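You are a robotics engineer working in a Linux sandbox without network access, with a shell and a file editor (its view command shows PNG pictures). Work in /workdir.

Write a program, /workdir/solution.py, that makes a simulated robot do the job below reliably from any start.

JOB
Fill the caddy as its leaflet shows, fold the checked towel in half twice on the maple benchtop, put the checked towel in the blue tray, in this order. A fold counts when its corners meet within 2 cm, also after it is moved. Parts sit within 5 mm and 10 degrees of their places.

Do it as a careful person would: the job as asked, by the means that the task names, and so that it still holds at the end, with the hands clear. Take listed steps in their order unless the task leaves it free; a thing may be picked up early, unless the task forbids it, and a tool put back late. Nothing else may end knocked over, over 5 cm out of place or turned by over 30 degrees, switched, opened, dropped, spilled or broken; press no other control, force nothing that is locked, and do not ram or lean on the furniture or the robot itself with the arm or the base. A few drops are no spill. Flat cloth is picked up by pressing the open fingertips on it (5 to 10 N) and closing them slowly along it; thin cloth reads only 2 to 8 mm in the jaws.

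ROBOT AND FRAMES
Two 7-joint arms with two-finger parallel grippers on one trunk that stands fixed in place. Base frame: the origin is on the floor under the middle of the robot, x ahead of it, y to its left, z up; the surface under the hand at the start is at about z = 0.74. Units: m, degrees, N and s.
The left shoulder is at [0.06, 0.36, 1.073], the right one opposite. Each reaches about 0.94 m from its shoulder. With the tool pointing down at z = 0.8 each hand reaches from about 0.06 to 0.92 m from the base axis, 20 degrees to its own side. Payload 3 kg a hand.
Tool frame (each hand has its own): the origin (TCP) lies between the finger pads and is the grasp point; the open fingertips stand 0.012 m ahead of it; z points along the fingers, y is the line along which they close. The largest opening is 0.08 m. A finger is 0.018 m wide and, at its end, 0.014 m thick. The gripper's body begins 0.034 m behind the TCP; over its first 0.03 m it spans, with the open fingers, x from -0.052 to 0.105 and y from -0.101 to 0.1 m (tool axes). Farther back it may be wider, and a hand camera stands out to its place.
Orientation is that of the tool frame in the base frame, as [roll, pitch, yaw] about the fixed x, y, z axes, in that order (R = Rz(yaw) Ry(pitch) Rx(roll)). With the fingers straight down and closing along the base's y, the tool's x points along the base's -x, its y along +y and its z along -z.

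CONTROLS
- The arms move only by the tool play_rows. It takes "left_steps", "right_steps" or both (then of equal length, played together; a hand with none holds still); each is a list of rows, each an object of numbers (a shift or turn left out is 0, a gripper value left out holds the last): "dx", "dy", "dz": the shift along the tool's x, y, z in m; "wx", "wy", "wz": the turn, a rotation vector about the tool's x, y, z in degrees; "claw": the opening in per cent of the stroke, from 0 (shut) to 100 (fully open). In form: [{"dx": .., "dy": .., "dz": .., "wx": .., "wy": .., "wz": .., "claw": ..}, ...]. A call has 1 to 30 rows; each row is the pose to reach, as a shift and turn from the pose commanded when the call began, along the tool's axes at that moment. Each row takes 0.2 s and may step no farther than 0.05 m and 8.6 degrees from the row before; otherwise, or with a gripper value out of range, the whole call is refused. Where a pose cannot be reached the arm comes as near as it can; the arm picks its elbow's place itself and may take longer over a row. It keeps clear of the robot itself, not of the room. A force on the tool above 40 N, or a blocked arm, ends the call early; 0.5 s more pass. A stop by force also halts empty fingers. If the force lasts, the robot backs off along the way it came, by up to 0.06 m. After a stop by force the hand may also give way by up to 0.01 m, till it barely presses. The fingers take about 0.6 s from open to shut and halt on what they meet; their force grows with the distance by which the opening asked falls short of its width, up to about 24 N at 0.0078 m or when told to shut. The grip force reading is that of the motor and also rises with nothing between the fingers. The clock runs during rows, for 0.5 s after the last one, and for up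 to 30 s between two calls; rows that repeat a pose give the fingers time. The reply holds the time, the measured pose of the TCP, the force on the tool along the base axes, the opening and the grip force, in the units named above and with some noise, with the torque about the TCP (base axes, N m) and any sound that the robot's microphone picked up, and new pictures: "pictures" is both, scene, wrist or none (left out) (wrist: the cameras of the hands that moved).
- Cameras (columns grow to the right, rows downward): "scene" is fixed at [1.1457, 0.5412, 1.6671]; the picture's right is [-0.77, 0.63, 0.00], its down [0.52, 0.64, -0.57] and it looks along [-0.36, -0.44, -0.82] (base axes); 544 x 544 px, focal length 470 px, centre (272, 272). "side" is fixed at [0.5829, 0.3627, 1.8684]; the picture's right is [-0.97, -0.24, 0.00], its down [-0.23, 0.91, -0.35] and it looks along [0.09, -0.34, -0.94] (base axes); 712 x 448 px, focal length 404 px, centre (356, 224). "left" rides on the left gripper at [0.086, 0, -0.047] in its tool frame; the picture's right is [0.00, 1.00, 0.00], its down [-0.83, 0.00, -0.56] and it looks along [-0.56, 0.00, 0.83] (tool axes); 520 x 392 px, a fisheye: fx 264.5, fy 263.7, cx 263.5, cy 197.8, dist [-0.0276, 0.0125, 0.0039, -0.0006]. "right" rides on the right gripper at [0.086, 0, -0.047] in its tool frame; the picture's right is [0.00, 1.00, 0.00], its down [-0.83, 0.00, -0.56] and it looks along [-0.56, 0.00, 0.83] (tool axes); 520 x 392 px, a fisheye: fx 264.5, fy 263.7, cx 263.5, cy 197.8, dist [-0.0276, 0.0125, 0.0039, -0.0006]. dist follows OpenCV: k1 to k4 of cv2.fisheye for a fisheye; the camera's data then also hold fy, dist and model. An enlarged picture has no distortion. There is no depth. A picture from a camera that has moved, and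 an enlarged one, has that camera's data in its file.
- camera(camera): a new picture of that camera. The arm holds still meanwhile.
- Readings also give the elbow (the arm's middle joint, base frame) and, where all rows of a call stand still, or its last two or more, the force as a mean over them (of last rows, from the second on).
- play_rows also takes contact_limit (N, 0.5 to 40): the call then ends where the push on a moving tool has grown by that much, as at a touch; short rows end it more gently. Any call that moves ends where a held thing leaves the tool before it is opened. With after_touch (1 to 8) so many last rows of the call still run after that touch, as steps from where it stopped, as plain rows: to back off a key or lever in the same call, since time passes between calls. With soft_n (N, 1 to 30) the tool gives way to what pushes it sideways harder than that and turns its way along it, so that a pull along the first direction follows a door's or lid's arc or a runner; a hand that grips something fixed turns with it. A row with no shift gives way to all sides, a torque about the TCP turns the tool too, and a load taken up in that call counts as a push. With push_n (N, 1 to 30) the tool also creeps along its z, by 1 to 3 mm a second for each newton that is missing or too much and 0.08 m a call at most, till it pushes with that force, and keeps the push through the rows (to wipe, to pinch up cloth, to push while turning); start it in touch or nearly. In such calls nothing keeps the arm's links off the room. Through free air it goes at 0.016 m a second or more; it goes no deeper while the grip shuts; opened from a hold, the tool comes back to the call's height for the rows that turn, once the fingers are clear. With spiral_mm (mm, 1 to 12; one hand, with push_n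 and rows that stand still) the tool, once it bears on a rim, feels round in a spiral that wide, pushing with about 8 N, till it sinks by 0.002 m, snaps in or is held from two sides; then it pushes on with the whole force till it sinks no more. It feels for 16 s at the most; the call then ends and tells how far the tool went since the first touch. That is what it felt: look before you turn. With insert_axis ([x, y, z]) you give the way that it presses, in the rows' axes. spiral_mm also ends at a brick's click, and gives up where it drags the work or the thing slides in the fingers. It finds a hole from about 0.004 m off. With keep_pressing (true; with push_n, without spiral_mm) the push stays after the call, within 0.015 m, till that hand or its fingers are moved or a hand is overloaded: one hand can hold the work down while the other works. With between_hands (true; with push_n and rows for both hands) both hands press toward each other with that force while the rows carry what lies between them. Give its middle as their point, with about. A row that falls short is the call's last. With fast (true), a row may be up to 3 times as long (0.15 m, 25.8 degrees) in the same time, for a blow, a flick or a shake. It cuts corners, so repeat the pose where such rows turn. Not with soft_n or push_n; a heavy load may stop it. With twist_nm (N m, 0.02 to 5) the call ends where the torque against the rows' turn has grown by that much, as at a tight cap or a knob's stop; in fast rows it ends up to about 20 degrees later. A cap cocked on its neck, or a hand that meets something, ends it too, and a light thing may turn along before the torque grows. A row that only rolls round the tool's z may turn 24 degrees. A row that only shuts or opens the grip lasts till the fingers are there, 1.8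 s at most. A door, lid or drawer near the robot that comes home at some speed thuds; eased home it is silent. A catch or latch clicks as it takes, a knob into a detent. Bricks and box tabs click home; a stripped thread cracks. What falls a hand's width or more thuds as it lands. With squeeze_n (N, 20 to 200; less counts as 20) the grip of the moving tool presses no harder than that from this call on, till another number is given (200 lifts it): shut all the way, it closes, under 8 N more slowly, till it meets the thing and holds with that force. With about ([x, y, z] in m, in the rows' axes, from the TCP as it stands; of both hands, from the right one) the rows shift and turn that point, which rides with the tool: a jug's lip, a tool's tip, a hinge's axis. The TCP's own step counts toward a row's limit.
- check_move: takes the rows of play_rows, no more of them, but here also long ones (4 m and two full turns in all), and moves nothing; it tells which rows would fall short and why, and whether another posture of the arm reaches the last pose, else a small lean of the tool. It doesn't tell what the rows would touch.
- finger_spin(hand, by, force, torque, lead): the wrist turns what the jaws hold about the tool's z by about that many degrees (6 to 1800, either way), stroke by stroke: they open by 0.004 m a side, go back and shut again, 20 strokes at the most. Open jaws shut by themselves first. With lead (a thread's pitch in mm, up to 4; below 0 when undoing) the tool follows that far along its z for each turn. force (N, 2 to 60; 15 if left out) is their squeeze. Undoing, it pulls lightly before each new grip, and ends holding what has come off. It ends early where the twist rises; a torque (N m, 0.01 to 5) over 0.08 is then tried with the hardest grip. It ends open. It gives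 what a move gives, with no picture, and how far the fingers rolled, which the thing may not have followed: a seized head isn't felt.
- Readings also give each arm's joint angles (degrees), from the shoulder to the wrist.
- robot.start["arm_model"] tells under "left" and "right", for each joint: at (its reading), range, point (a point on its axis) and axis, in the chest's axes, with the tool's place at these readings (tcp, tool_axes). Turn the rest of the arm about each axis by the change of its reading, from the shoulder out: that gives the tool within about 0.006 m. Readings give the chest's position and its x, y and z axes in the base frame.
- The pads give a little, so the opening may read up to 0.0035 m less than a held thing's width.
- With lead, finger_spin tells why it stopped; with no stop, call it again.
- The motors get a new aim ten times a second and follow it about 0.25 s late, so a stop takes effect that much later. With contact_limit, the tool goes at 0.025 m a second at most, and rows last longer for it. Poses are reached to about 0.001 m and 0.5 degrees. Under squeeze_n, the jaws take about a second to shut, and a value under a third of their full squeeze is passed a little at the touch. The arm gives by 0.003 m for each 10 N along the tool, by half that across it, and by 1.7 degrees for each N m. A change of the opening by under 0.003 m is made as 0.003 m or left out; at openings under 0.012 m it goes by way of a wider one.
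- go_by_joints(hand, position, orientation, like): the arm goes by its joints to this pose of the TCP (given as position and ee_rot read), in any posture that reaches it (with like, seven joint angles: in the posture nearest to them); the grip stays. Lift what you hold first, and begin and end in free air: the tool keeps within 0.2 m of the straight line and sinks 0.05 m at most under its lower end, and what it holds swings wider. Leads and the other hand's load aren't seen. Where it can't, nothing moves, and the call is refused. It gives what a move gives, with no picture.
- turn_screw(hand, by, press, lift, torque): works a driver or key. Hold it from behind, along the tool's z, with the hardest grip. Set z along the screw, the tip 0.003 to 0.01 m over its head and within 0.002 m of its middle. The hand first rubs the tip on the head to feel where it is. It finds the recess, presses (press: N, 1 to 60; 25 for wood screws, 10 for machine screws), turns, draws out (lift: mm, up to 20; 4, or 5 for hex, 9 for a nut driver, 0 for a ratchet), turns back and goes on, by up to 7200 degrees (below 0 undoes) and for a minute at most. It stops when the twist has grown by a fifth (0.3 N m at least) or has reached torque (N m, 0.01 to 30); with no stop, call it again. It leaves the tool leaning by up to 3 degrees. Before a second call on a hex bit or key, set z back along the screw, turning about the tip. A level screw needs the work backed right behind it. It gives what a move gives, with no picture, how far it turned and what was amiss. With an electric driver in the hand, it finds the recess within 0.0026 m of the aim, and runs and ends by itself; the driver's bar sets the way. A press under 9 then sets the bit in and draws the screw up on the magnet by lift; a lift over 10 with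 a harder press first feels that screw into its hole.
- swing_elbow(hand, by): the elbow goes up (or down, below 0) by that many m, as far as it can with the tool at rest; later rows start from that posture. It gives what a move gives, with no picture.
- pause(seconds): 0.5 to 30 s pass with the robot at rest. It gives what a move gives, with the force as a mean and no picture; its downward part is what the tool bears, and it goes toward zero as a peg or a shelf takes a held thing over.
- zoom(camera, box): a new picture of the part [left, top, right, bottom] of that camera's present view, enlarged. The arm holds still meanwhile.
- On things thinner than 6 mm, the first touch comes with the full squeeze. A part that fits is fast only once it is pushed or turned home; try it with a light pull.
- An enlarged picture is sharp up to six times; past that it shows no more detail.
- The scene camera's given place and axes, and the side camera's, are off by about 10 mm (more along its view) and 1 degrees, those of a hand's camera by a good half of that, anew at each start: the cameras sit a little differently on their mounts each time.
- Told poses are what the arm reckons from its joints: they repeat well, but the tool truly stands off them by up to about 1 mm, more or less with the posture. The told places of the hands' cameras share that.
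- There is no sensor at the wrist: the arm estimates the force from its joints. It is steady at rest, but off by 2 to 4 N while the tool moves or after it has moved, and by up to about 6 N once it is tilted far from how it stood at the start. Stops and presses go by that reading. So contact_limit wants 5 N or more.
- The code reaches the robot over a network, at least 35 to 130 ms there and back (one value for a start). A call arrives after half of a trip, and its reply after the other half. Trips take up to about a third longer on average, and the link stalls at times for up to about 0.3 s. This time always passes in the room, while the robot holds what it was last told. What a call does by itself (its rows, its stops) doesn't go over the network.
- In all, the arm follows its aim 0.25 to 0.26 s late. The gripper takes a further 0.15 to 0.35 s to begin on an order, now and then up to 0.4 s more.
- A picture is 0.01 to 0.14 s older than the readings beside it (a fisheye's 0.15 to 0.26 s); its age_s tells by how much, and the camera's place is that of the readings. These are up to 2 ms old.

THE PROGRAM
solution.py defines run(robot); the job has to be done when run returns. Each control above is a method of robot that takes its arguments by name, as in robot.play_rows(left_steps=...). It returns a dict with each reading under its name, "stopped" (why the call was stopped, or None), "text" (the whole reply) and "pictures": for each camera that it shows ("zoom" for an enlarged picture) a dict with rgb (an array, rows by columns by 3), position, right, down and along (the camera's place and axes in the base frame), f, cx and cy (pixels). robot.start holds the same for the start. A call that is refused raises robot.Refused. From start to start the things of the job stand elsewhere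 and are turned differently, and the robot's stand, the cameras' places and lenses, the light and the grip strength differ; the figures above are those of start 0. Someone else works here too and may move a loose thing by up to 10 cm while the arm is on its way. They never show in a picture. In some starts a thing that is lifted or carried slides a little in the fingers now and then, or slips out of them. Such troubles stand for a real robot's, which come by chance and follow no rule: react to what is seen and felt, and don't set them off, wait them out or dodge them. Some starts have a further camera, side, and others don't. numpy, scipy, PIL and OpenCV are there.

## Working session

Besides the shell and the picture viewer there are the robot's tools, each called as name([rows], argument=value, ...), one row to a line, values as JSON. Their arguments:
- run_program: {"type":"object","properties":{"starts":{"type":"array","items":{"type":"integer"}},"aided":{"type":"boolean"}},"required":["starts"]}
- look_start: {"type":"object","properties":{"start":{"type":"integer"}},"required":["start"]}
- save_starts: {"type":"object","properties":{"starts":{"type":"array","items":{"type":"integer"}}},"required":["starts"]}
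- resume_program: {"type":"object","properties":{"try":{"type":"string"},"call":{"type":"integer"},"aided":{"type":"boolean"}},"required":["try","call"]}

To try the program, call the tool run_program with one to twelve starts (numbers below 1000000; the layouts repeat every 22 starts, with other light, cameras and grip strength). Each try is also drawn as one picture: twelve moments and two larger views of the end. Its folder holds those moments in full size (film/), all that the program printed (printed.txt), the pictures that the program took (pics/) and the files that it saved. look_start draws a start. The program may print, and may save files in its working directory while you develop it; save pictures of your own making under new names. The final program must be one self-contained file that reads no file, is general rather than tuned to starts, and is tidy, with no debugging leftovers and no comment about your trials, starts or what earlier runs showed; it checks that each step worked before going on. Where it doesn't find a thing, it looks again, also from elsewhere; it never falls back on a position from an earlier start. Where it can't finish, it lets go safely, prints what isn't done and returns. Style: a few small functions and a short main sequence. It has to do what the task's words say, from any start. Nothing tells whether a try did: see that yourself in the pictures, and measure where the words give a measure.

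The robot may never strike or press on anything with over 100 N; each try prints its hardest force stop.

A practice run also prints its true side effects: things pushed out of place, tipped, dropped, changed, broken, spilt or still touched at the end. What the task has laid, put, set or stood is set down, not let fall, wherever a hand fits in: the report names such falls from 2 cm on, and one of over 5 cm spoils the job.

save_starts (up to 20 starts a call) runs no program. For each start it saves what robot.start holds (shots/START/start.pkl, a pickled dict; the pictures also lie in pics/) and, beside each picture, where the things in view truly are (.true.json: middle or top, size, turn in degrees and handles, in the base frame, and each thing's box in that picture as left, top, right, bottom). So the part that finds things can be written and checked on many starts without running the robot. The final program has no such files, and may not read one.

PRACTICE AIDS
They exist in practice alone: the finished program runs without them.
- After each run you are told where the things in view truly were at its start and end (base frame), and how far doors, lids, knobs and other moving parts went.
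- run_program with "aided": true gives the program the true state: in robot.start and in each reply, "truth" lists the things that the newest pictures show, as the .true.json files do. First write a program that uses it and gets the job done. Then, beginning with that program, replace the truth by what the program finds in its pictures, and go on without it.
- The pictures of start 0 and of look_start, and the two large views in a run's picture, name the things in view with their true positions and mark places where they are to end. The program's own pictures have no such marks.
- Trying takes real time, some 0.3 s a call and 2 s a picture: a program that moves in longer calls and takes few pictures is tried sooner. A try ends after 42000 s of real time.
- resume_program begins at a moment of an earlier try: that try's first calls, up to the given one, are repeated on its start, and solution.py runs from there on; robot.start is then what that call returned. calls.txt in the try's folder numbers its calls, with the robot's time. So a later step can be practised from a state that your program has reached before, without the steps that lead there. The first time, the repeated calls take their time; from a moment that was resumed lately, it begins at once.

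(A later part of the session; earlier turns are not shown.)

```bash
cd /workdir; ls dev runs | head -150
```

```text
dev:
base.py
cloth0.py
cloth1.py
cloth2.py
crop.py
dm.py
e1.py
e10.py
e11.py
e12.py
e13.py
e14.py
e15.py
e16.py
e17.py
e18.py
e19.py
e2.py
e20.py
e21.py
e22.py
e23.py
e24.py
e25.py
e26.py
e27.py
e28.py
e29.py
e3.py
e30.py
e31.py
e32.py
e33.py
e34.py
e35.py
e36.py
e4.py
e5.py
e6.py
e7.py
e8.py
e9.py
k2.py
kin.py
mont.py
mounts.pkl
ortho.py
ortho1.py
ortho2.py
plan1.py
see.py
t1.py
t2.py

runs:
003_start7
004_start0
005_start0
006_start0
007_start0
008_start0
009_start0
010_start0
011_start0
012_start0
013_start0
014_start0
015_start0
016_start0
017_start0
018_start0
019_start0
020_start0
021_start0
022_start0
023_start0
024_start0
025_start0
026_start0
027_start0
028_start0
029_start0
030_start0
031_start0
032_start0
033_start0
034_start0
035_start0
036_start0
037_start0
038_start0
039_start0
040_start0
040_start1
040_start2
041_start3
041_start4
042_start10
042_start11
042_start12
042_start13
042_start15
042_start17
042_start19
042_start7
```

```bash
cd /workdir/dev; cat base.py; echo ------; cat see.py
```

```text
import numpy as np, cv2, pickle, time
from scipy.spatial.transform import Rotation as Rot
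TABLE=0.74
SIDE={'left':1,'right':-1}
def rotation(pose):
    pose=np.asarray(pose,float)
    return Rot.from_euler('ZYX',pose[...,3:]+[180,0,180],degrees=True)
def turn(a):
    c,s=np.cos(np.radians(a)),np.sin(np.radians(a)); return np.array([[c,-s],[s,c]])
class Bot:
    def __init__(s,robot): s.aim={}; s.robot=robot; s.r=robot.start; s.T={}; s.note(robot.start)
    def note(s,r):
        tr=r.get('truth') or []
        for t in (tr['things'] if isinstance(tr,dict) else tr): s.T[t['name']]=t
    def pose(s,h):
        ro,pi,ya=s.r[h+'_ee_rot']; low=-180-45*SIDE[h]
        p=np.r_[s.r[h+'_position'],(ya-180-low)%360+low,pi,ro%360-180]
        if h in s.aim and (rotation(s.aim[h]).inv()*rotation(p)).magnitude()<0.035: p[3:]=s.aim[h][3:]
        return p
    def call(s,name,**k):
        r=getattr(s.robot,name)(**k)
        if 'left_position' in r: s.r=r
        if r.get('stopped'): print('   stopped:',r['stopped'][:75])
        s.note(r)
        return r
    def rows(s,h,path,claws):
        p0=s.pose(h); back=Rot.from_euler('xyz',s.r[h+'_ee_rot'],degrees=True).inv(); out=[]; s.aim[h]=np.array(path[-1],float)
        for p,c in zip(path,claws):
            row=dict(zip(('dx','dy','dz','wx','wy','wz'),map(float,np.r_[back.apply(p[:3]-p0[:3]),(back*rotation(p)).as_rotvec(degrees=True)])))
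            if c is not None: row['claw']=float(c/0.08*100)
            out.append(row)
        return out
    def go(s,goals,step=0.04,claw=None,hold=0,**k):
        legs={h:np.vstack([s.pose(h),g]) for h,g in goals.items()}
        n=np.max([np.maximum(np.linalg.norm(np.diff(w[:,:3],axis=0),axis=1)/step,np.abs(np.diff(w[:,3:],axis=0)).sum(1)/7.5) for w in legs.values()],0)
        ts=np.concatenate([i+np.arange(1,m+1)/m for i,m in enumerate(np.maximum(np.ceil(n),1))]+[[len(n)]*hold])
        paths={h:np.array([np.interp(ts,np.arange(len(w)),c) for c in w.T]).T for h,w in legs.items()}
        for i in range(0,len(ts),30):
            r=s.call('play_rows',**{h+'_steps':s.rows(h,p[i:i+30],[claw]*30) for h,p in paths.items()},**k)
            if r['stopped']: break
        for h,p in paths.items():
            if not r['stopped'] and not k and np.linalg.norm(s.pose(h)[:3]-p[-1,:3])>0.009: print("SHORT",h,p[-1],s.pose(h),stretch(h,p[-1]))
        return r
    def grip(s,hs,w,**k):
        return s.call('play_rows',**{h+'_steps':[{'claw':w/0.08*100}]*2 for h in hs.split()},**k)
    def show(s,tag,*hs):
        for h in hs: print(tag,'t',s.r['t'],h,s.pose(h).round(4).tolist(),'F',s.r[h+'_contact_force'],'w',s.r[h+'_gripper_width'],s.r[h+'_grip_force'],'q4,7',s.r[h+'_joint angles'][3::3])
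    def towel(s,tag='',cam='scene',box=None):
        s.T.pop('checked towel',0)
        r=s.call('zoom',camera=cam,box=box) if box else s.call('camera',camera=cam)
        t=s.T.get('checked towel')
        if t:
            print(tag,'towel',t['own_corners'],t['lies_open'],t['top_z'],{k:v for k,v in t.items() if k not in('own_corners','lies_open','top_z','name','box','corners','centre')}); return np.array(t['own_corners'])
def up(p,dz): return np.asarray(p,float)+[0,0,dz,0,0,0]
def stretch(h,poses):
    poses=np.atleast_2d(poses); z=rotation(poses).apply([0,0,1])
    d=poses[:,:3]-0.207*z-[0.06,0.36*SIDE[h],1.073]
    a=(d*z).sum(1)
    return np.hypot(a,np.linalg.norm(d-a[:,None]*z,axis=1)-0.088)
------
from collections import namedtuple

import cv2
import numpy as np
from scipy.optimize import least_squares
from scipy.spatial.transform import Rotation

BENCH = 0.74
SIDE = {"left": 1, "right": -1}


def turn(angle):
    c, s = np.cos(np.radians(angle)), np.sin(np.radians(angle))
    return np.array([[c, -s], [s, c]])


def ring(radius, z, x=0, y=0):
    angles = np.radians(np.arange(0, 360, 10))
    return np.c_[x + radius * np.cos(angles), y + radius * np.sin(angles), np.full(36, z)] / 1000


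def rectangle(length, width, z, x=0, y=0, corner=0):
    angles = np.radians(np.arange(5, 360, 10))
    around = np.c_[np.cos(angles), np.sin(angles)]
    xy = np.sign(around) * [length / 2 - corner, width / 2 - corner] + corner * around + [x, y]
    return np.c_[xy, np.full(36, z)] / 1000


def placed(points, spot):
    """A spot is x, y, height above the bench, heading and tilt."""
    return Rotation.from_euler("ZY", spot[3:], degrees=True).apply(points) + spot[:3] + [0, 0, BENCH]


def along(loop, gap=0.003):
    """Evenly spaced points on a closed line, and their neighbours a little further on."""
    loop = np.vstack([loop, loop[0]])
    run = np.r_[0, np.cumsum(np.linalg.norm(np.diff(loop, axis=0), axis=1))]
    at = np.arange(gap / 2, run[-1], gap)
    return np.stack([np.transpose([np.interp(at + d, run, c) for c in loop.T]) for d in (0, 0.0005)], 1)


def field(x0, x1, y0, y1, cell):
    return np.stack(np.meshgrid(np.arange(x0, x1, cell), np.arange(y0, y1, cell), indexing="ij"), -1)


class View:
    """A picture of a hand camera. Its colours are brightness, redness and blueness against the bench's wood."""

    def __init__(self, picture, mount):
        self.picture, self.mount = picture, mount
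        self.axes = np.array([picture[k] for k in ("right", "down", "along")])
        self.logs = cv2.GaussianBlur(np.log(picture["rgb"].astype(np.float32) + 10), (0, 0), 0.8)
        self.wood = 0
        bench = self.chart(field(0.55, 1.02, -0.68, 0.68, 0.006), 0).reshape(-1, 3)
        bench = bench[bench[:, 1] > bench[:, 2] + 0.12]
        self.wood = np.median(bench, 0)
        for reach in (0.15, 0.1, 0.06):
            self.wood = np.median(bench[np.linalg.norm((bench - self.wood)[:, 1:], axis=1) < reach], 0)

    def local(self, points):
        told = (points - self.picture["position"]) @ self.axes.T
        return (told - self.mount[:3]) @ Rotation.from_rotvec(self.mount[3:]).as_matrix()

    def pixels(self, points):
        p, local = self.picture, self.local(points)
        across = np.linalg.norm(local[..., :2], axis=-1, keepdims=True) + 1e-9
        angle = np.minimum(np.arctan2(across, local[..., 2:]), 1.5)
        radius = angle * np.polyval(np.r_[p["dist"][::-1], 1], angle ** 2)
        return local[..., :2] / across * radius * [p["f"], p["fy"]] + [p["cx"], p["cy"]]

    def sample(self, pixels):
        logs = cv2.remap(self.logs, pixels.astype(np.float32), None, cv2.INTER_LINEAR, borderValue=[np.nan] * 3)
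        logs[np.hypot(*np.moveaxis(pixels - [self.picture["cx"], self.picture["cy"]], -1, 0)) > self.picture["f"]] = np.nan
        return logs

    def chart(self, grid, z):
        """The colours that lie on a level plane, z above the bench."""
        red, green, blue = np.moveaxis(self.sample(self.pixels(np.insert(grid, 2, BENCH + z, -1))), -1, 0)
        return np.stack([green, red - green, blue - green], -1) - self.wood


def clues(chart, colour):
    """Where the chart has edges, by their doubled angle, and where it has the colour."""
    dx, dy = np.gradient(chart + chart[..., :1] * [0, 1, 1], axis=(0, 1))
    edge = ((dx + 1j * dy) ** 2).sum(-1)
    edge /= np.abs(edge) + 0.01
    low, high = np.transpose(colour)
    likeness = np.exp(-(((chart - np.clip(chart, low, high)) / [0.2, 0.08, 0.08]) ** 2).sum(-1))
    return cv2.GaussianBlur(np.nan_to_num(np.dstack([edge.real, edge.imag, likeness])).astype(np.float32), (0, 0), 0.8)


def stencil(loop, heading, cell):
    points = along(loop, cell)[..., :2] @ turn(heading).T / cell
    half = int(np.abs(points).max()) + 2
    kernel = np.zeros((2 * half + 1, 2 * half + 1, 3), np.float32)
    cells = np.round(points[:, 0] + half).astype(np.int32)
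    normal = -((points[:, 1] - points[:, 0]) @ [1, 1j] * cell / 0.0005) ** 2
    kernel[..., 2] = cv2.fillPoly(kernel[..., 2].copy(), [cells[:, ::-1].copy()], 1)
    kernel[..., 2] *= 0.7 * len(cells) / kernel[..., 2].sum()
    np.add.at(kernel[..., :2], tuple(cells.T), np.c_[normal.real, normal.imag])
    return kernel


def search(shape, views, area, height=0.0):
    """The spot in the area where the shape's level lines and colour show best."""
    cell = 0.003 if np.ptp(shape.lines[0][:, 0]) > 0.1 else 0.002
    grid = field(*area, cell)
    levels = {z: sum(clues(view.chart(grid, z + height), shape.colour) for view in views) for z in {loop[0, 2] for loop in shape.lines}}
    best = -np.inf
    for heading in np.arange(0, shape.symmetry, 4 if cell > 0.002 else 8):
        score = 0
        for loop in shape.lines:
            kernel = stencil(loop, heading, cell)
            score = score + sum(cv2.filter2D(levels[loop[0, 2]][..., c], -1, kernel[..., c], borderType=cv2.BORDER_CONSTANT) for c in range(3))
        if score.max() > best:
            best, spot = score.max(), np.r_[grid.reshape(-1, 2)[score.argmax()], height, heading, 0]
    return spot


def edges(shape, spot, view, reach):
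    """Points of the shape's lines and outline, their normals in the picture and the edges seen nearest to them."""
    loops = list(shape.lines)
    for solid in shape.solids:
        local = view.local(placed(solid, spot))
        loops.append(solid[cv2.convexHull((local[:, :2] / local[:, 2:]).astype(np.float32), returnPoints=False)[:, 0]])
    points = np.vstack([along(loop) for loop in loops])
    here, ahead = view.pixels(placed(points[:, 0], spot)), view.pixels(placed(points[:, 1], spot))
    normals = (ahead - here) @ turn(90)
    normals /= np.linalg.norm(normals, axis=1, keepdims=True) + 1e-9
    scale = view.picture["f"] / np.linalg.norm(placed(np.zeros(3), spot) - view.picture["position"])
    shifts = np.arange(-1, 1.001, 1 / 12) * (reach * scale + 1)
    across = here[:, None] + shifts[:, None] * normals[:, None]
    contrast = np.nan_to_num(np.linalg.norm(view.sample(across + normals[:, None]) - view.sample(across - normals[:, None]), axis=-1))
    peaks = (contrast[:, 1:-1] > contrast[:, :-2]) & (contrast[:, 1:-1] >= contrast[:, 2:]) & (contrast[:, 1:-1] > 0.09)
    merit = peaks * np.sqrt(contrast[:, 1:-1]) * (1.3 - (shifts[1:-1] / shifts[-1]) ** 2)
    found = peaks.any(1)
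    seen = across[np.arange(len(across)), merit.argmax(1) + 1]
    return points[found, 0], normals[found] / scale, seen[found], np.isfinite(view.sample(here[None])[0, :, 0]).sum()


def misses(match, spot, view):
    points, normals, seen, _ = match
    return ((view.pixels(placed(points, spot)) - seen) * normals).sum(1)


def fit(shape, spot, views, free_height=False):
    """The spot refined on the edges in the views, and the share of the shape's edges that are seen there."""
    units = np.array([1, 1, free_height, 1000 * (shape.symmetry > 1), 0])
    for reach in (0.005, 0.003, 0.002, 0.0015):
        matches = [edges(shape, spot, view, reach) for view in views]
        result = least_squares(lambda step: np.concatenate([0.3 * step] + [misses(m, spot + step * units, v) for m, v in zip(matches, views)]),
                               np.zeros(5), loss="cauchy", f_scale=reach / 3, gtol=1e-12)
        spot = spot + result.x * units
    return spot, (np.abs(result.fun[5:]) < 0.0012).sum() / max(sum(m[3] for m in matches), 1)


def calibrate(shape, spots, views):
    """Corrects the views' shared camera mount until they agree on one spot for the shape."""
    mount, units = views[0].mount, np.array([1, 1, 0, 1000, 0])
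    spot = np.median(spots, 0)
    for reach in (0.002, 0.002, 0.0015):
        matches = [edges(shape, s, view, reach) for s, view in zip(spots, views)]

        def errors(values):
            mount[:] = values[:6]
            return np.concatenate([0.1 * values] + [misses(m, spot + values[6:] * units, v) for m, v in zip(matches, views)])

        result = least_squares(errors, np.r_[mount, np.zeros(5)], loss="soft_l1", f_scale=0.0005, gtol=1e-12)
        mount[:], spot = result.x[:6], spot + result.x[6:] * units
        spots = [spot] * len(views)
    return spot


Shape = namedtuple("Shape", "lines solids colour symmetry")


def scoop(length, bowl, height, colour):
    middle = (bowl - length) / 2
    rim, handle = ring(bowl / 2, height, middle), rectangle(length - bowl, 12, height, bowl / 2)
    return Shape([rim, handle], [np.vstack([rim, ring(bowl / 2, 0, middle)])], colour, 360)


def pot(profile, colour):
    rings = [ring(*step) for step in profile]
    return Shape(rings[-1:], [np.vstack(rings)], colour, 1)


ANY = (-9, 9)
SHAPES = {
    "caddy": Shape([rectangle(260, 76, 26, 0, 30), rectangle(260, 60, 12, 0, -38), ring(29.5, 26, -89.6, 30), rectangle(36, 49.5, 26, -25.5, 30),
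                    ring(27.2, 26, 36.6, 30), ring(20.3, 26, 100.5, 30), ring(20.2, 12, -90.3, -40), ring(15.5, 12, 36.3, -40),
                    rectangle(11, 18.5, 12, -21.1, -40), rectangle(11, 18.5, 12, 100.2, -40)], [], (ANY, (0.05, 0.3), (-0.4, -0.1)), 360),
    "tray": Shape([rectangle(275, 235, 20, corner=20)], [], (ANY, (-2, -0.35), (0.5, 2)), 180),
    "mustard": pot([(27, 0), (27, 56), (26.3, 75)], (ANY, (-0.2, 0.2), (-2, -0.4))),
    "tin": Shape([rectangle(30, 43, 78)], [np.vstack([rectangle(30, 43, 78), rectangle(30, 43, 0)])], (ANY, (0.5, 2), (-0.1, 0.4)), 180),
    "starch": pot([(24.5, 0), (24.5, 85)], ((-0.3, 1), (-0.3, -0.1), (0.25, 0.5))),
    "salt": pot([(17, 0), (17, 40), (14.5, 64)], ((-0.3, 1), (-0.3, -0.1), (0.2, 0.5))),
    "tbsp": scoop(90, 37, 20, ((-3, -0.3), (-0.3, -0.1), (0.2, 0.5))),
    "tsp": scoop(79, 26, 16, (ANY, (0.3, 1), (-0.8, -0.15))),
}
```

```bash
cd /workdir/dev; for f in t1.py t2.py plan1.py e36.py dm.py; do echo "------ $f"; cat $f; done
```

```text
------ t1.py
import sys,glob,pickle; sys.path.insert(0,'dev')
from see import *
NAMES={'mustard':'wholegrain mustard pot','tin':'cayenne tin','starch':'cornstarch shaker','salt':'small salt shaker','tbsp':'tablespoon scoop','tsp':'teaspoon scoop','caddy':'seasoning caddy','tray':'blue tray'}
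RUNS=sorted(glob.glob('runs/04[12]_*/data.pkl'))
def data(f): return pickle.load(open(f,'rb'))
def true(d,k):
    t=d['truth'][NAMES[k]]; return np.r_[t['centre'][:2],t['foot_top_z'][0]-0.74,t['yaw'],0]
def grid(x0,x1,y0,y1,res): return np.stack(np.meshgrid(np.arange(x0,x1,res),np.arange(y0,y1,res),indexing='ij'),-1)
def crop(v,spot,z,r,n=200):
    g=grid(-r,r-1e-9,-r,r-1e-9,2*r/n)[::-1,::-1]@turn(spot[3]+90).T+spot[:2]
    uv=v.pixels(np.insert(g,2,0.74+z,-1)).astype('f4')
    return cv2.remap(np.ascontiguousarray(v.picture['rgb'][...,::-1]),uv,None,cv2.INTER_CUBIC)
if __name__=='__main__':
    rows=[]
    for f in RUNS[1:10:2]:
        D=data(f); row=[]
        for k,z,r,i in(('tray',.02,.17,1),('caddy',.026,.15,6),('mustard',.076,.05,6),('tin',.078,.05,8),('starch',.086,.05,6),('salt',.068,.05,8),('tbsp',.02,.06,7),('tsp',.016,.06,7)):
            row.append(crop(View(D[i]['view'],np.zeros(6)),true(D[10],k) if k!='tray' else true(D[1],k),z,r))
        rows.append(np.hstack(row))
    cv2.imwrite('view/m.png',np.vstack(rows))
------ t2.py
import sys,time; sys.path.insert(0,'dev')
from t1 import *
np.set_printoptions(precision=1,suppress=True,linewidth=200)
AREA=(0.5,1.03,-0.62,0.12)
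def err(s,t,sym):
    e=s-t; return np.r_[e[:2]*1000,(e[3]+sym/2)%sym-sym/2 if sym>1 else 0]
COL={k:[] for k in SHAPES}; M={}
for f in RUNS:
    D=data(f); t0=time.time(); out=[]
    m=np.zeros(6); V=[View(d['view'],m) for d in D[6:10]]; S=SHAPES['caddy']
    fs=[fit(S,search(S,[v],AREA),[v]) for v in V]
    c=calibrate(S,[s for s,q in fs],V); t1=time.time()-t0
    ml=np.zeros(6); L=[View(d['view'],ml) for d in D[0:3]]; S=SHAPES['tray']
    fl=[fit(S,search(S,[v],(0.5,1.05,0.1,0.7)),[v]) for v in L]
    ct=calibrate(S,[s for s,q in fl],L); tt=true(D[1],'tray'); tt[3]+=90
    M[f]=(m,ml)
    print(f[5:16],np.array([q*100 for s,q in fs+fl]).round(),m*1000,ml*1000,'tray',err(ct,tt,180),round(t1),round(time.time()-t0))
    for k in list(SHAPES)[2:]+['caddy']:
        S=SHAPES[k]; s,q=fit(S,search(S,V,AREA) if k!='caddy' else c,V); out.append(f"{k[:4]}{err(s,true(D[10],k),S.symmetry)}{q:.2f}")
        for v in V:
            g=(placed(S.lines[0]*[0.6,0.6,1] if k not in('tbsp','tsp') else S.lines[1]*[0.9,0.8,1],s))[None,:,:2]; COL[k].append(np.nanmedian(v.chart(g,S.lines[0][0,2])[0],0))
    print('    ',' '.join(out))
    s,q=fit(SHAPES['caddy'],c,[View(D[4]['view'],ml)]); s2,q2=fit(SHAPES['tin'],true(D[10],'tin'),[View(D[4]['view'],ml)]); print('     left: caddy',err(s,c,360),'tin',err(s2,true(D[10],'tin'),180))
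pickle.dump(M,open('dev/mounts.pkl','wb'))
np.set_printoptions(precision=2)
for k in COL:
    if COL[k]: print(k,np.nanpercentile(COL[k],[3,50,97],axis=0).T.tolist().__repr__()[:0],*np.nanpercentile(COL[k],[3,50,97],axis=0).T)
------ plan1.py
def block(x,y,z,n=(3,3,3)):
    return np.stack(np.meshgrid(*[np.linspace(*r,k) for r,k in zip((x,y,z),n)]),-1).reshape(-1,3)
def hand_points(w):
    f=np.array([[x,s*(w/2+t),z] for s in(-1,1) for x in(-.01,0,.01) for t,z in((0,.012),(.014,.012),(.014,-.004),(.02,-.013),(.026,-.022),(.026,-.034))])
    return np.vstack([f,block((-.019,.019),(-.1,.1),(-.034,-.034),(3,17,1)),block((-.024,.024),(-.1,.1),(-.07,-.07),(2,11,1)),
        block((-.055,-.03),(-.018,.018),(-.046,-.083),(2,3,2)),[[x,y,z] for y in(-.014,0,.014) for x,z in((.098,-.049),(.077,-.062),(.111,-.07))]])
PARTS={'mustard':dict(name='wholegrain mustard pot',size=(.054,.054,.076),round=True,seat=(-.0896,.030,.006)),
 'tin':dict(name='cayenne tin',size=(.03,.043,.078),round=False,seat=(-.0255,.030,.006)),
 'starch':dict(name='cornstarch shaker',size=(.049,.049,.086),round=True,seat=(.0366,.030,.006)),
 'salt':dict(name='small salt shaker',size=(.034,.034,.068),round=True,seat=(.1005,.030,.006)),
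 'tbsp':dict(name='tablespoon scoop',size=(.09,.037,.02),round=False,seat=(-.0638,-.040,.006)),
 'tsp':dict(name='teaspoon scoop',size=(.079,.026,.016),round=False,seat=(.0628,-.040,.006))}
def clearance(pts,solids):
    gap=pts[...,2]-TABLE+0.01
    for (x,y,yaw),(a,b,h),rnd in solids:
        q=(pts[...,:2]-[x,y])@turn(yaw)
        if rnd: d=np.linalg.norm(q,axis=-1)-a/2
        else: d=(np.abs(q)-[a/2,b/2]).max(-1)
        gap=np.minimum(gap,np.maximum(d,pts[...,2]-TABLE-h))
    return gap.min(-1)
def score(poses,w,solids):
    pts=np.einsum('nij,kj->nki',rotation(poses).as_matrix(),hand_points(w))+poses[:,None,:3]
    gap=clearance(pts,solids)
    reach=0.717-stretch('right',poses)
    spin=poses[:,3]-np.degrees(np.arctan2(poses[:,1]+.36,poses[:,0]-.06))
    return np.where((spin>-105)&(spin<195),np.minimum(np.minimum(gap,reach*0.8),0.012),-1)
def seat_of(caddy,k):
    return np.r_[caddy[:2]+turn(caddy[2])@PARTS[k]['seat'][:2],caddy[2]]
def plan(k,where,caddy,done):
    P=PARTS[k]; a,b,h=P['size']; at=where[k]; seat=seat_of(caddy,k)
    solids=[(where[j],PARTS[j]['size'],PARTS[j]['round']) for j in where if j!=k and j not in done]
    solids+=[(seat_of(caddy,j),np.add(PARTS[j]['size'],[0,0,PARTS[j]['seat'][2]]),PARTS[j]['round']) for j in done]
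    solids+=[(np.r_[caddy[:2]+turn(caddy[2])@[0,.03],caddy[2]],(.26,.076,.026),False),(caddy,(.26,.136,.012),False)]
    if k in('tbsp','tsp'):
        w=0.012; opts=[(np.array([u,0]),h+0.004,[yaw],0,roll*s) for u in (0.005,0.015,0.025) for yaw,s in((180,1),(0,-1)) for roll in (10,15,20,25)]
    else:
        w=a; opts=[(np.zeros(2),h-d,np.arange(0,360,10) if P['round'] else [90,270],p,0) for p in range(-35,36,5) for d in (0.009,0.013,0.017)]
    best=None
    for off,z,yaws,pitch,roll in opts:
        ends=[]
        for (x,y,yaw),dz,op in((at,0,w+0.016),(seat,P['seat'][2],w+0.008)):
            xy=np.array([x,y])+turn(yaw)@off
            poses=np.array([[*xy,TABLE+z+dz,(yaw+t+135)%360-135,pitch,roll] for t in yaws])
            ends.append((poses,score(poses,op,solids)))
        (A,sa),(B,sb)=ends
        tot=np.minimum(sa[:,None],sb[None])+0.1*(sa[:,None]+sb[None])-1e-5*np.abs(A[:,None,3]-B[None,:,3])-4e-5*(abs(pitch)+abs(roll))-5e-6*np.abs(A[:,None,3])+0.4*(h-z)*(w>0.02)
        if not P['round']: tot=np.where(np.eye(len(A))>0,tot,-9)
        i,j=np.unravel_index(tot.argmax(),tot.shape)
        if best is None or tot[i,j]>best[0]: best=(tot[i,j],A[i],B[j],w,sa[i],sb[j])
    return best
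def truth_state(T):
    f=lambda n:np.r_[T[n]['centre'][:2],T[n]['yaw']]
    return {k:f(P['name']) for k,P in PARTS.items()},f('seasoning caddy')
------ e36.py
import io,contextlib
HOME={'right':[0,0,0,125,0,58,0],'left':[0,0,0,125,0,58,0]}
SURVEY={'right':[[0.72,-0.32,1.03,-80,-15,0],[0.68,-0.27,1.0,0,-10,0],[0.72,-0.22,1.03,90,-15,0],[0.72,-0.27,1.0,170,-20,0]],
        'left':[[0.70,0.39,1.0,0,-10,0],[0.74,0.33,1.02,-90,-15,0],[0.72,0.38,1.0,-175,-20,0],[0.70,0.05,1.0,-180,-20,0],[0.62,-0.10,1.0,-180,-20,0],[0.66,0.05,1.0,0,-10,0]]}
DATA=[]
def fill(b):
    h='right'; done=[]; last={}
    def see(tag,k=None,cam='right'):
        r=b.call('camera',camera=cam)
        DATA.append(dict(tag=tag,k=k,cam=cam,view=r['pictures'][cam],truth=dict(b.T),pos=b.r.get(cam+'_position'),rot=b.r.get(cam+'_ee_rot'),done=list(done)))
        for n,t in b.T.items():
            if 'centre' not in t: continue
            s=np.r_[t['centre'],t.get('yaw',0)/1000,t.get('tilt',0)/1000]
            if n in last and np.abs(s-last[n]).max()>0.004 and (k is None or n!=PARTS[k]['name'] or tag in('hover','close','grip')): print('  MOVED',tag,b.r['t'],n[:9],last[n][:2],s)
            last[n]=s
        if k:
            t=b.T[PARTS[k]['name']]; p=b.pose(h)
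            return np.r_[(turn(-p[3])@(t['centre'][:2]-p[:2]))*1000,(t['centre'][2]-p[2])*1000,t['yaw']-p[3],t['tilt']].round(0).astype(int)
    b.call('camera',camera='scene')
    joints(b,'right',[0.5,-0.45,1.03,0,0,0],HOME['right']); joints(b,'left',[0.5,0.42,1.03,0,0,0],HOME['left'])
    for s in ('left','right'):
        for p in SURVEY[s]: b.go({s:[p]},hold=2); see('survey',cam=s)
        if s=='left': b.go({s:[[0.5,0.42,1.03,0,0,0]]})
    for k,P in PARTS.items():
      for attempt in range(3):
        where,caddy=truth_state(b.T)
        _,A,B,w,sa,sb=plan(k,where,caddy,done)
        b.go({h:[np.r_[A[:2],0.93,A[3:]]]},claw=min(w+0.016,0.08),hold=2)
        see('hover',k)
        if np.abs(truth_state(b.T)[0][k]-where[k])[:2].max()>0.003: continue
        b.go({h:[up(A,0.04)]},step=0.02,hold=2); see('close',k)
        if np.abs(truth_state(b.T)[0][k]-where[k])[:2].max()>0.003: b.go({h:[np.r_[A[:2],0.93,A[3:]]]}); continue
        b.go({h:[A]},step=0.005,contact_limit=8)
        b.grip(h,0); r0=see('grip',k)
        lift=0.105
        if np.ptp([sa,sb,0.004])>0.01: print('  tight',k,round(sa,3),round(sb,3),round(A[2]-0.74,3)) if w>0.02 else 0
        r=b.go({h:[up(A,lift)]},step=0.015); z=b.pose(h)[2]-A[2]
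        if not r['stopped']: r=b.go({h:[up(B,lift-0.006),up(B,0.035 if w>0.02 else 0.02)]},step=0.025,hold=2)
        r2=see('over',k)
        if r['stopped'] or abs(b.r['right_gripper_width']-w)>0.006:
            t=b.T[P['name']]; print('  LOST',k,r0,b.r['t'],round(z,3),b.pose(h).round(3)[:3],t['centre'],t['tilt']); b.go({h:[np.r_[b.pose(h)[:2],0.95,b.pose(h)[3:]],SURVEY[h][1]]},hold=2); see('lost'); 
            if b.T[P['name']]['tilt']<10: continue
            break
        if np.abs(r2-r0).max()>2: print('  SLID',k,A[3:],r0,r2-r0)
        with contextlib.redirect_stdout(io.StringIO()): b.go({h:[up(B,-0.005)]},step=0.004,contact_limit=6)
        dz=b.pose(h)[2]-B[2]
        b.grip(h,w+0.008)
        b.go({h:[np.r_[B[:2],0.93,B[3:]]]},step=0.02,hold=2)
        done.append(k); see('set',k); t=b.T[P['name']]; s=seat_of(truth_state(b.T)[1],k); e=(t['centre'][:2]-s[:2])*1000
        if abs(dz)>0.003 or np.abs(e).max()>2 or t['foot_top_z'][0]>0.747 or min(sa,sb)<-0.003: print('     seat',k,round(dz*1000),e.round(),t['foot_top_z'][0],t['tilt'],round(sa,3),round(sb,3))
        break
    for p in SURVEY[h][1:3]: b.go({h:[p]},hold=2); see('end')
    b.go({h:[[0.66,0.03,1.0,0,-10,0]]},hold=2); see('towel')
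def run(robot):
    b=Bot(robot); t0=time.time()
    try: fill(b)
    finally: pickle.dump(DATA,open('data.pkl','wb'))
    print(round(time.time()-t0))
------ dm.py
import sys,pickle,cv2,numpy as np
# dm.py run tags cols size
D=pickle.load(open(f'runs/{sys.argv[1]}/data.pkl','rb')); tags=sys.argv[2].split(','); cols,size=int(sys.argv[3]),int(sys.argv[4])
ims=[]
for i,d in enumerate(D):
    if d['tag'] in tags or str(i) in tags:
        im=cv2.resize(np.ascontiguousarray(d['view']['rgb'][...,::-1]),(size,size*392//520),interpolation=cv2.INTER_AREA); cv2.putText(im,f"{i} {d['tag']} {d.get('k') or d['cam']}",(4,14),0,0.5,(0,255,255),1); ims.append(im)
while len(ims)%cols: ims.append(ims[0]*0)
cv2.imwrite('view/m.png',np.vstack([np.hstack(ims[i:i+cols]) for i in range(0,len(ims),cols)]))
```

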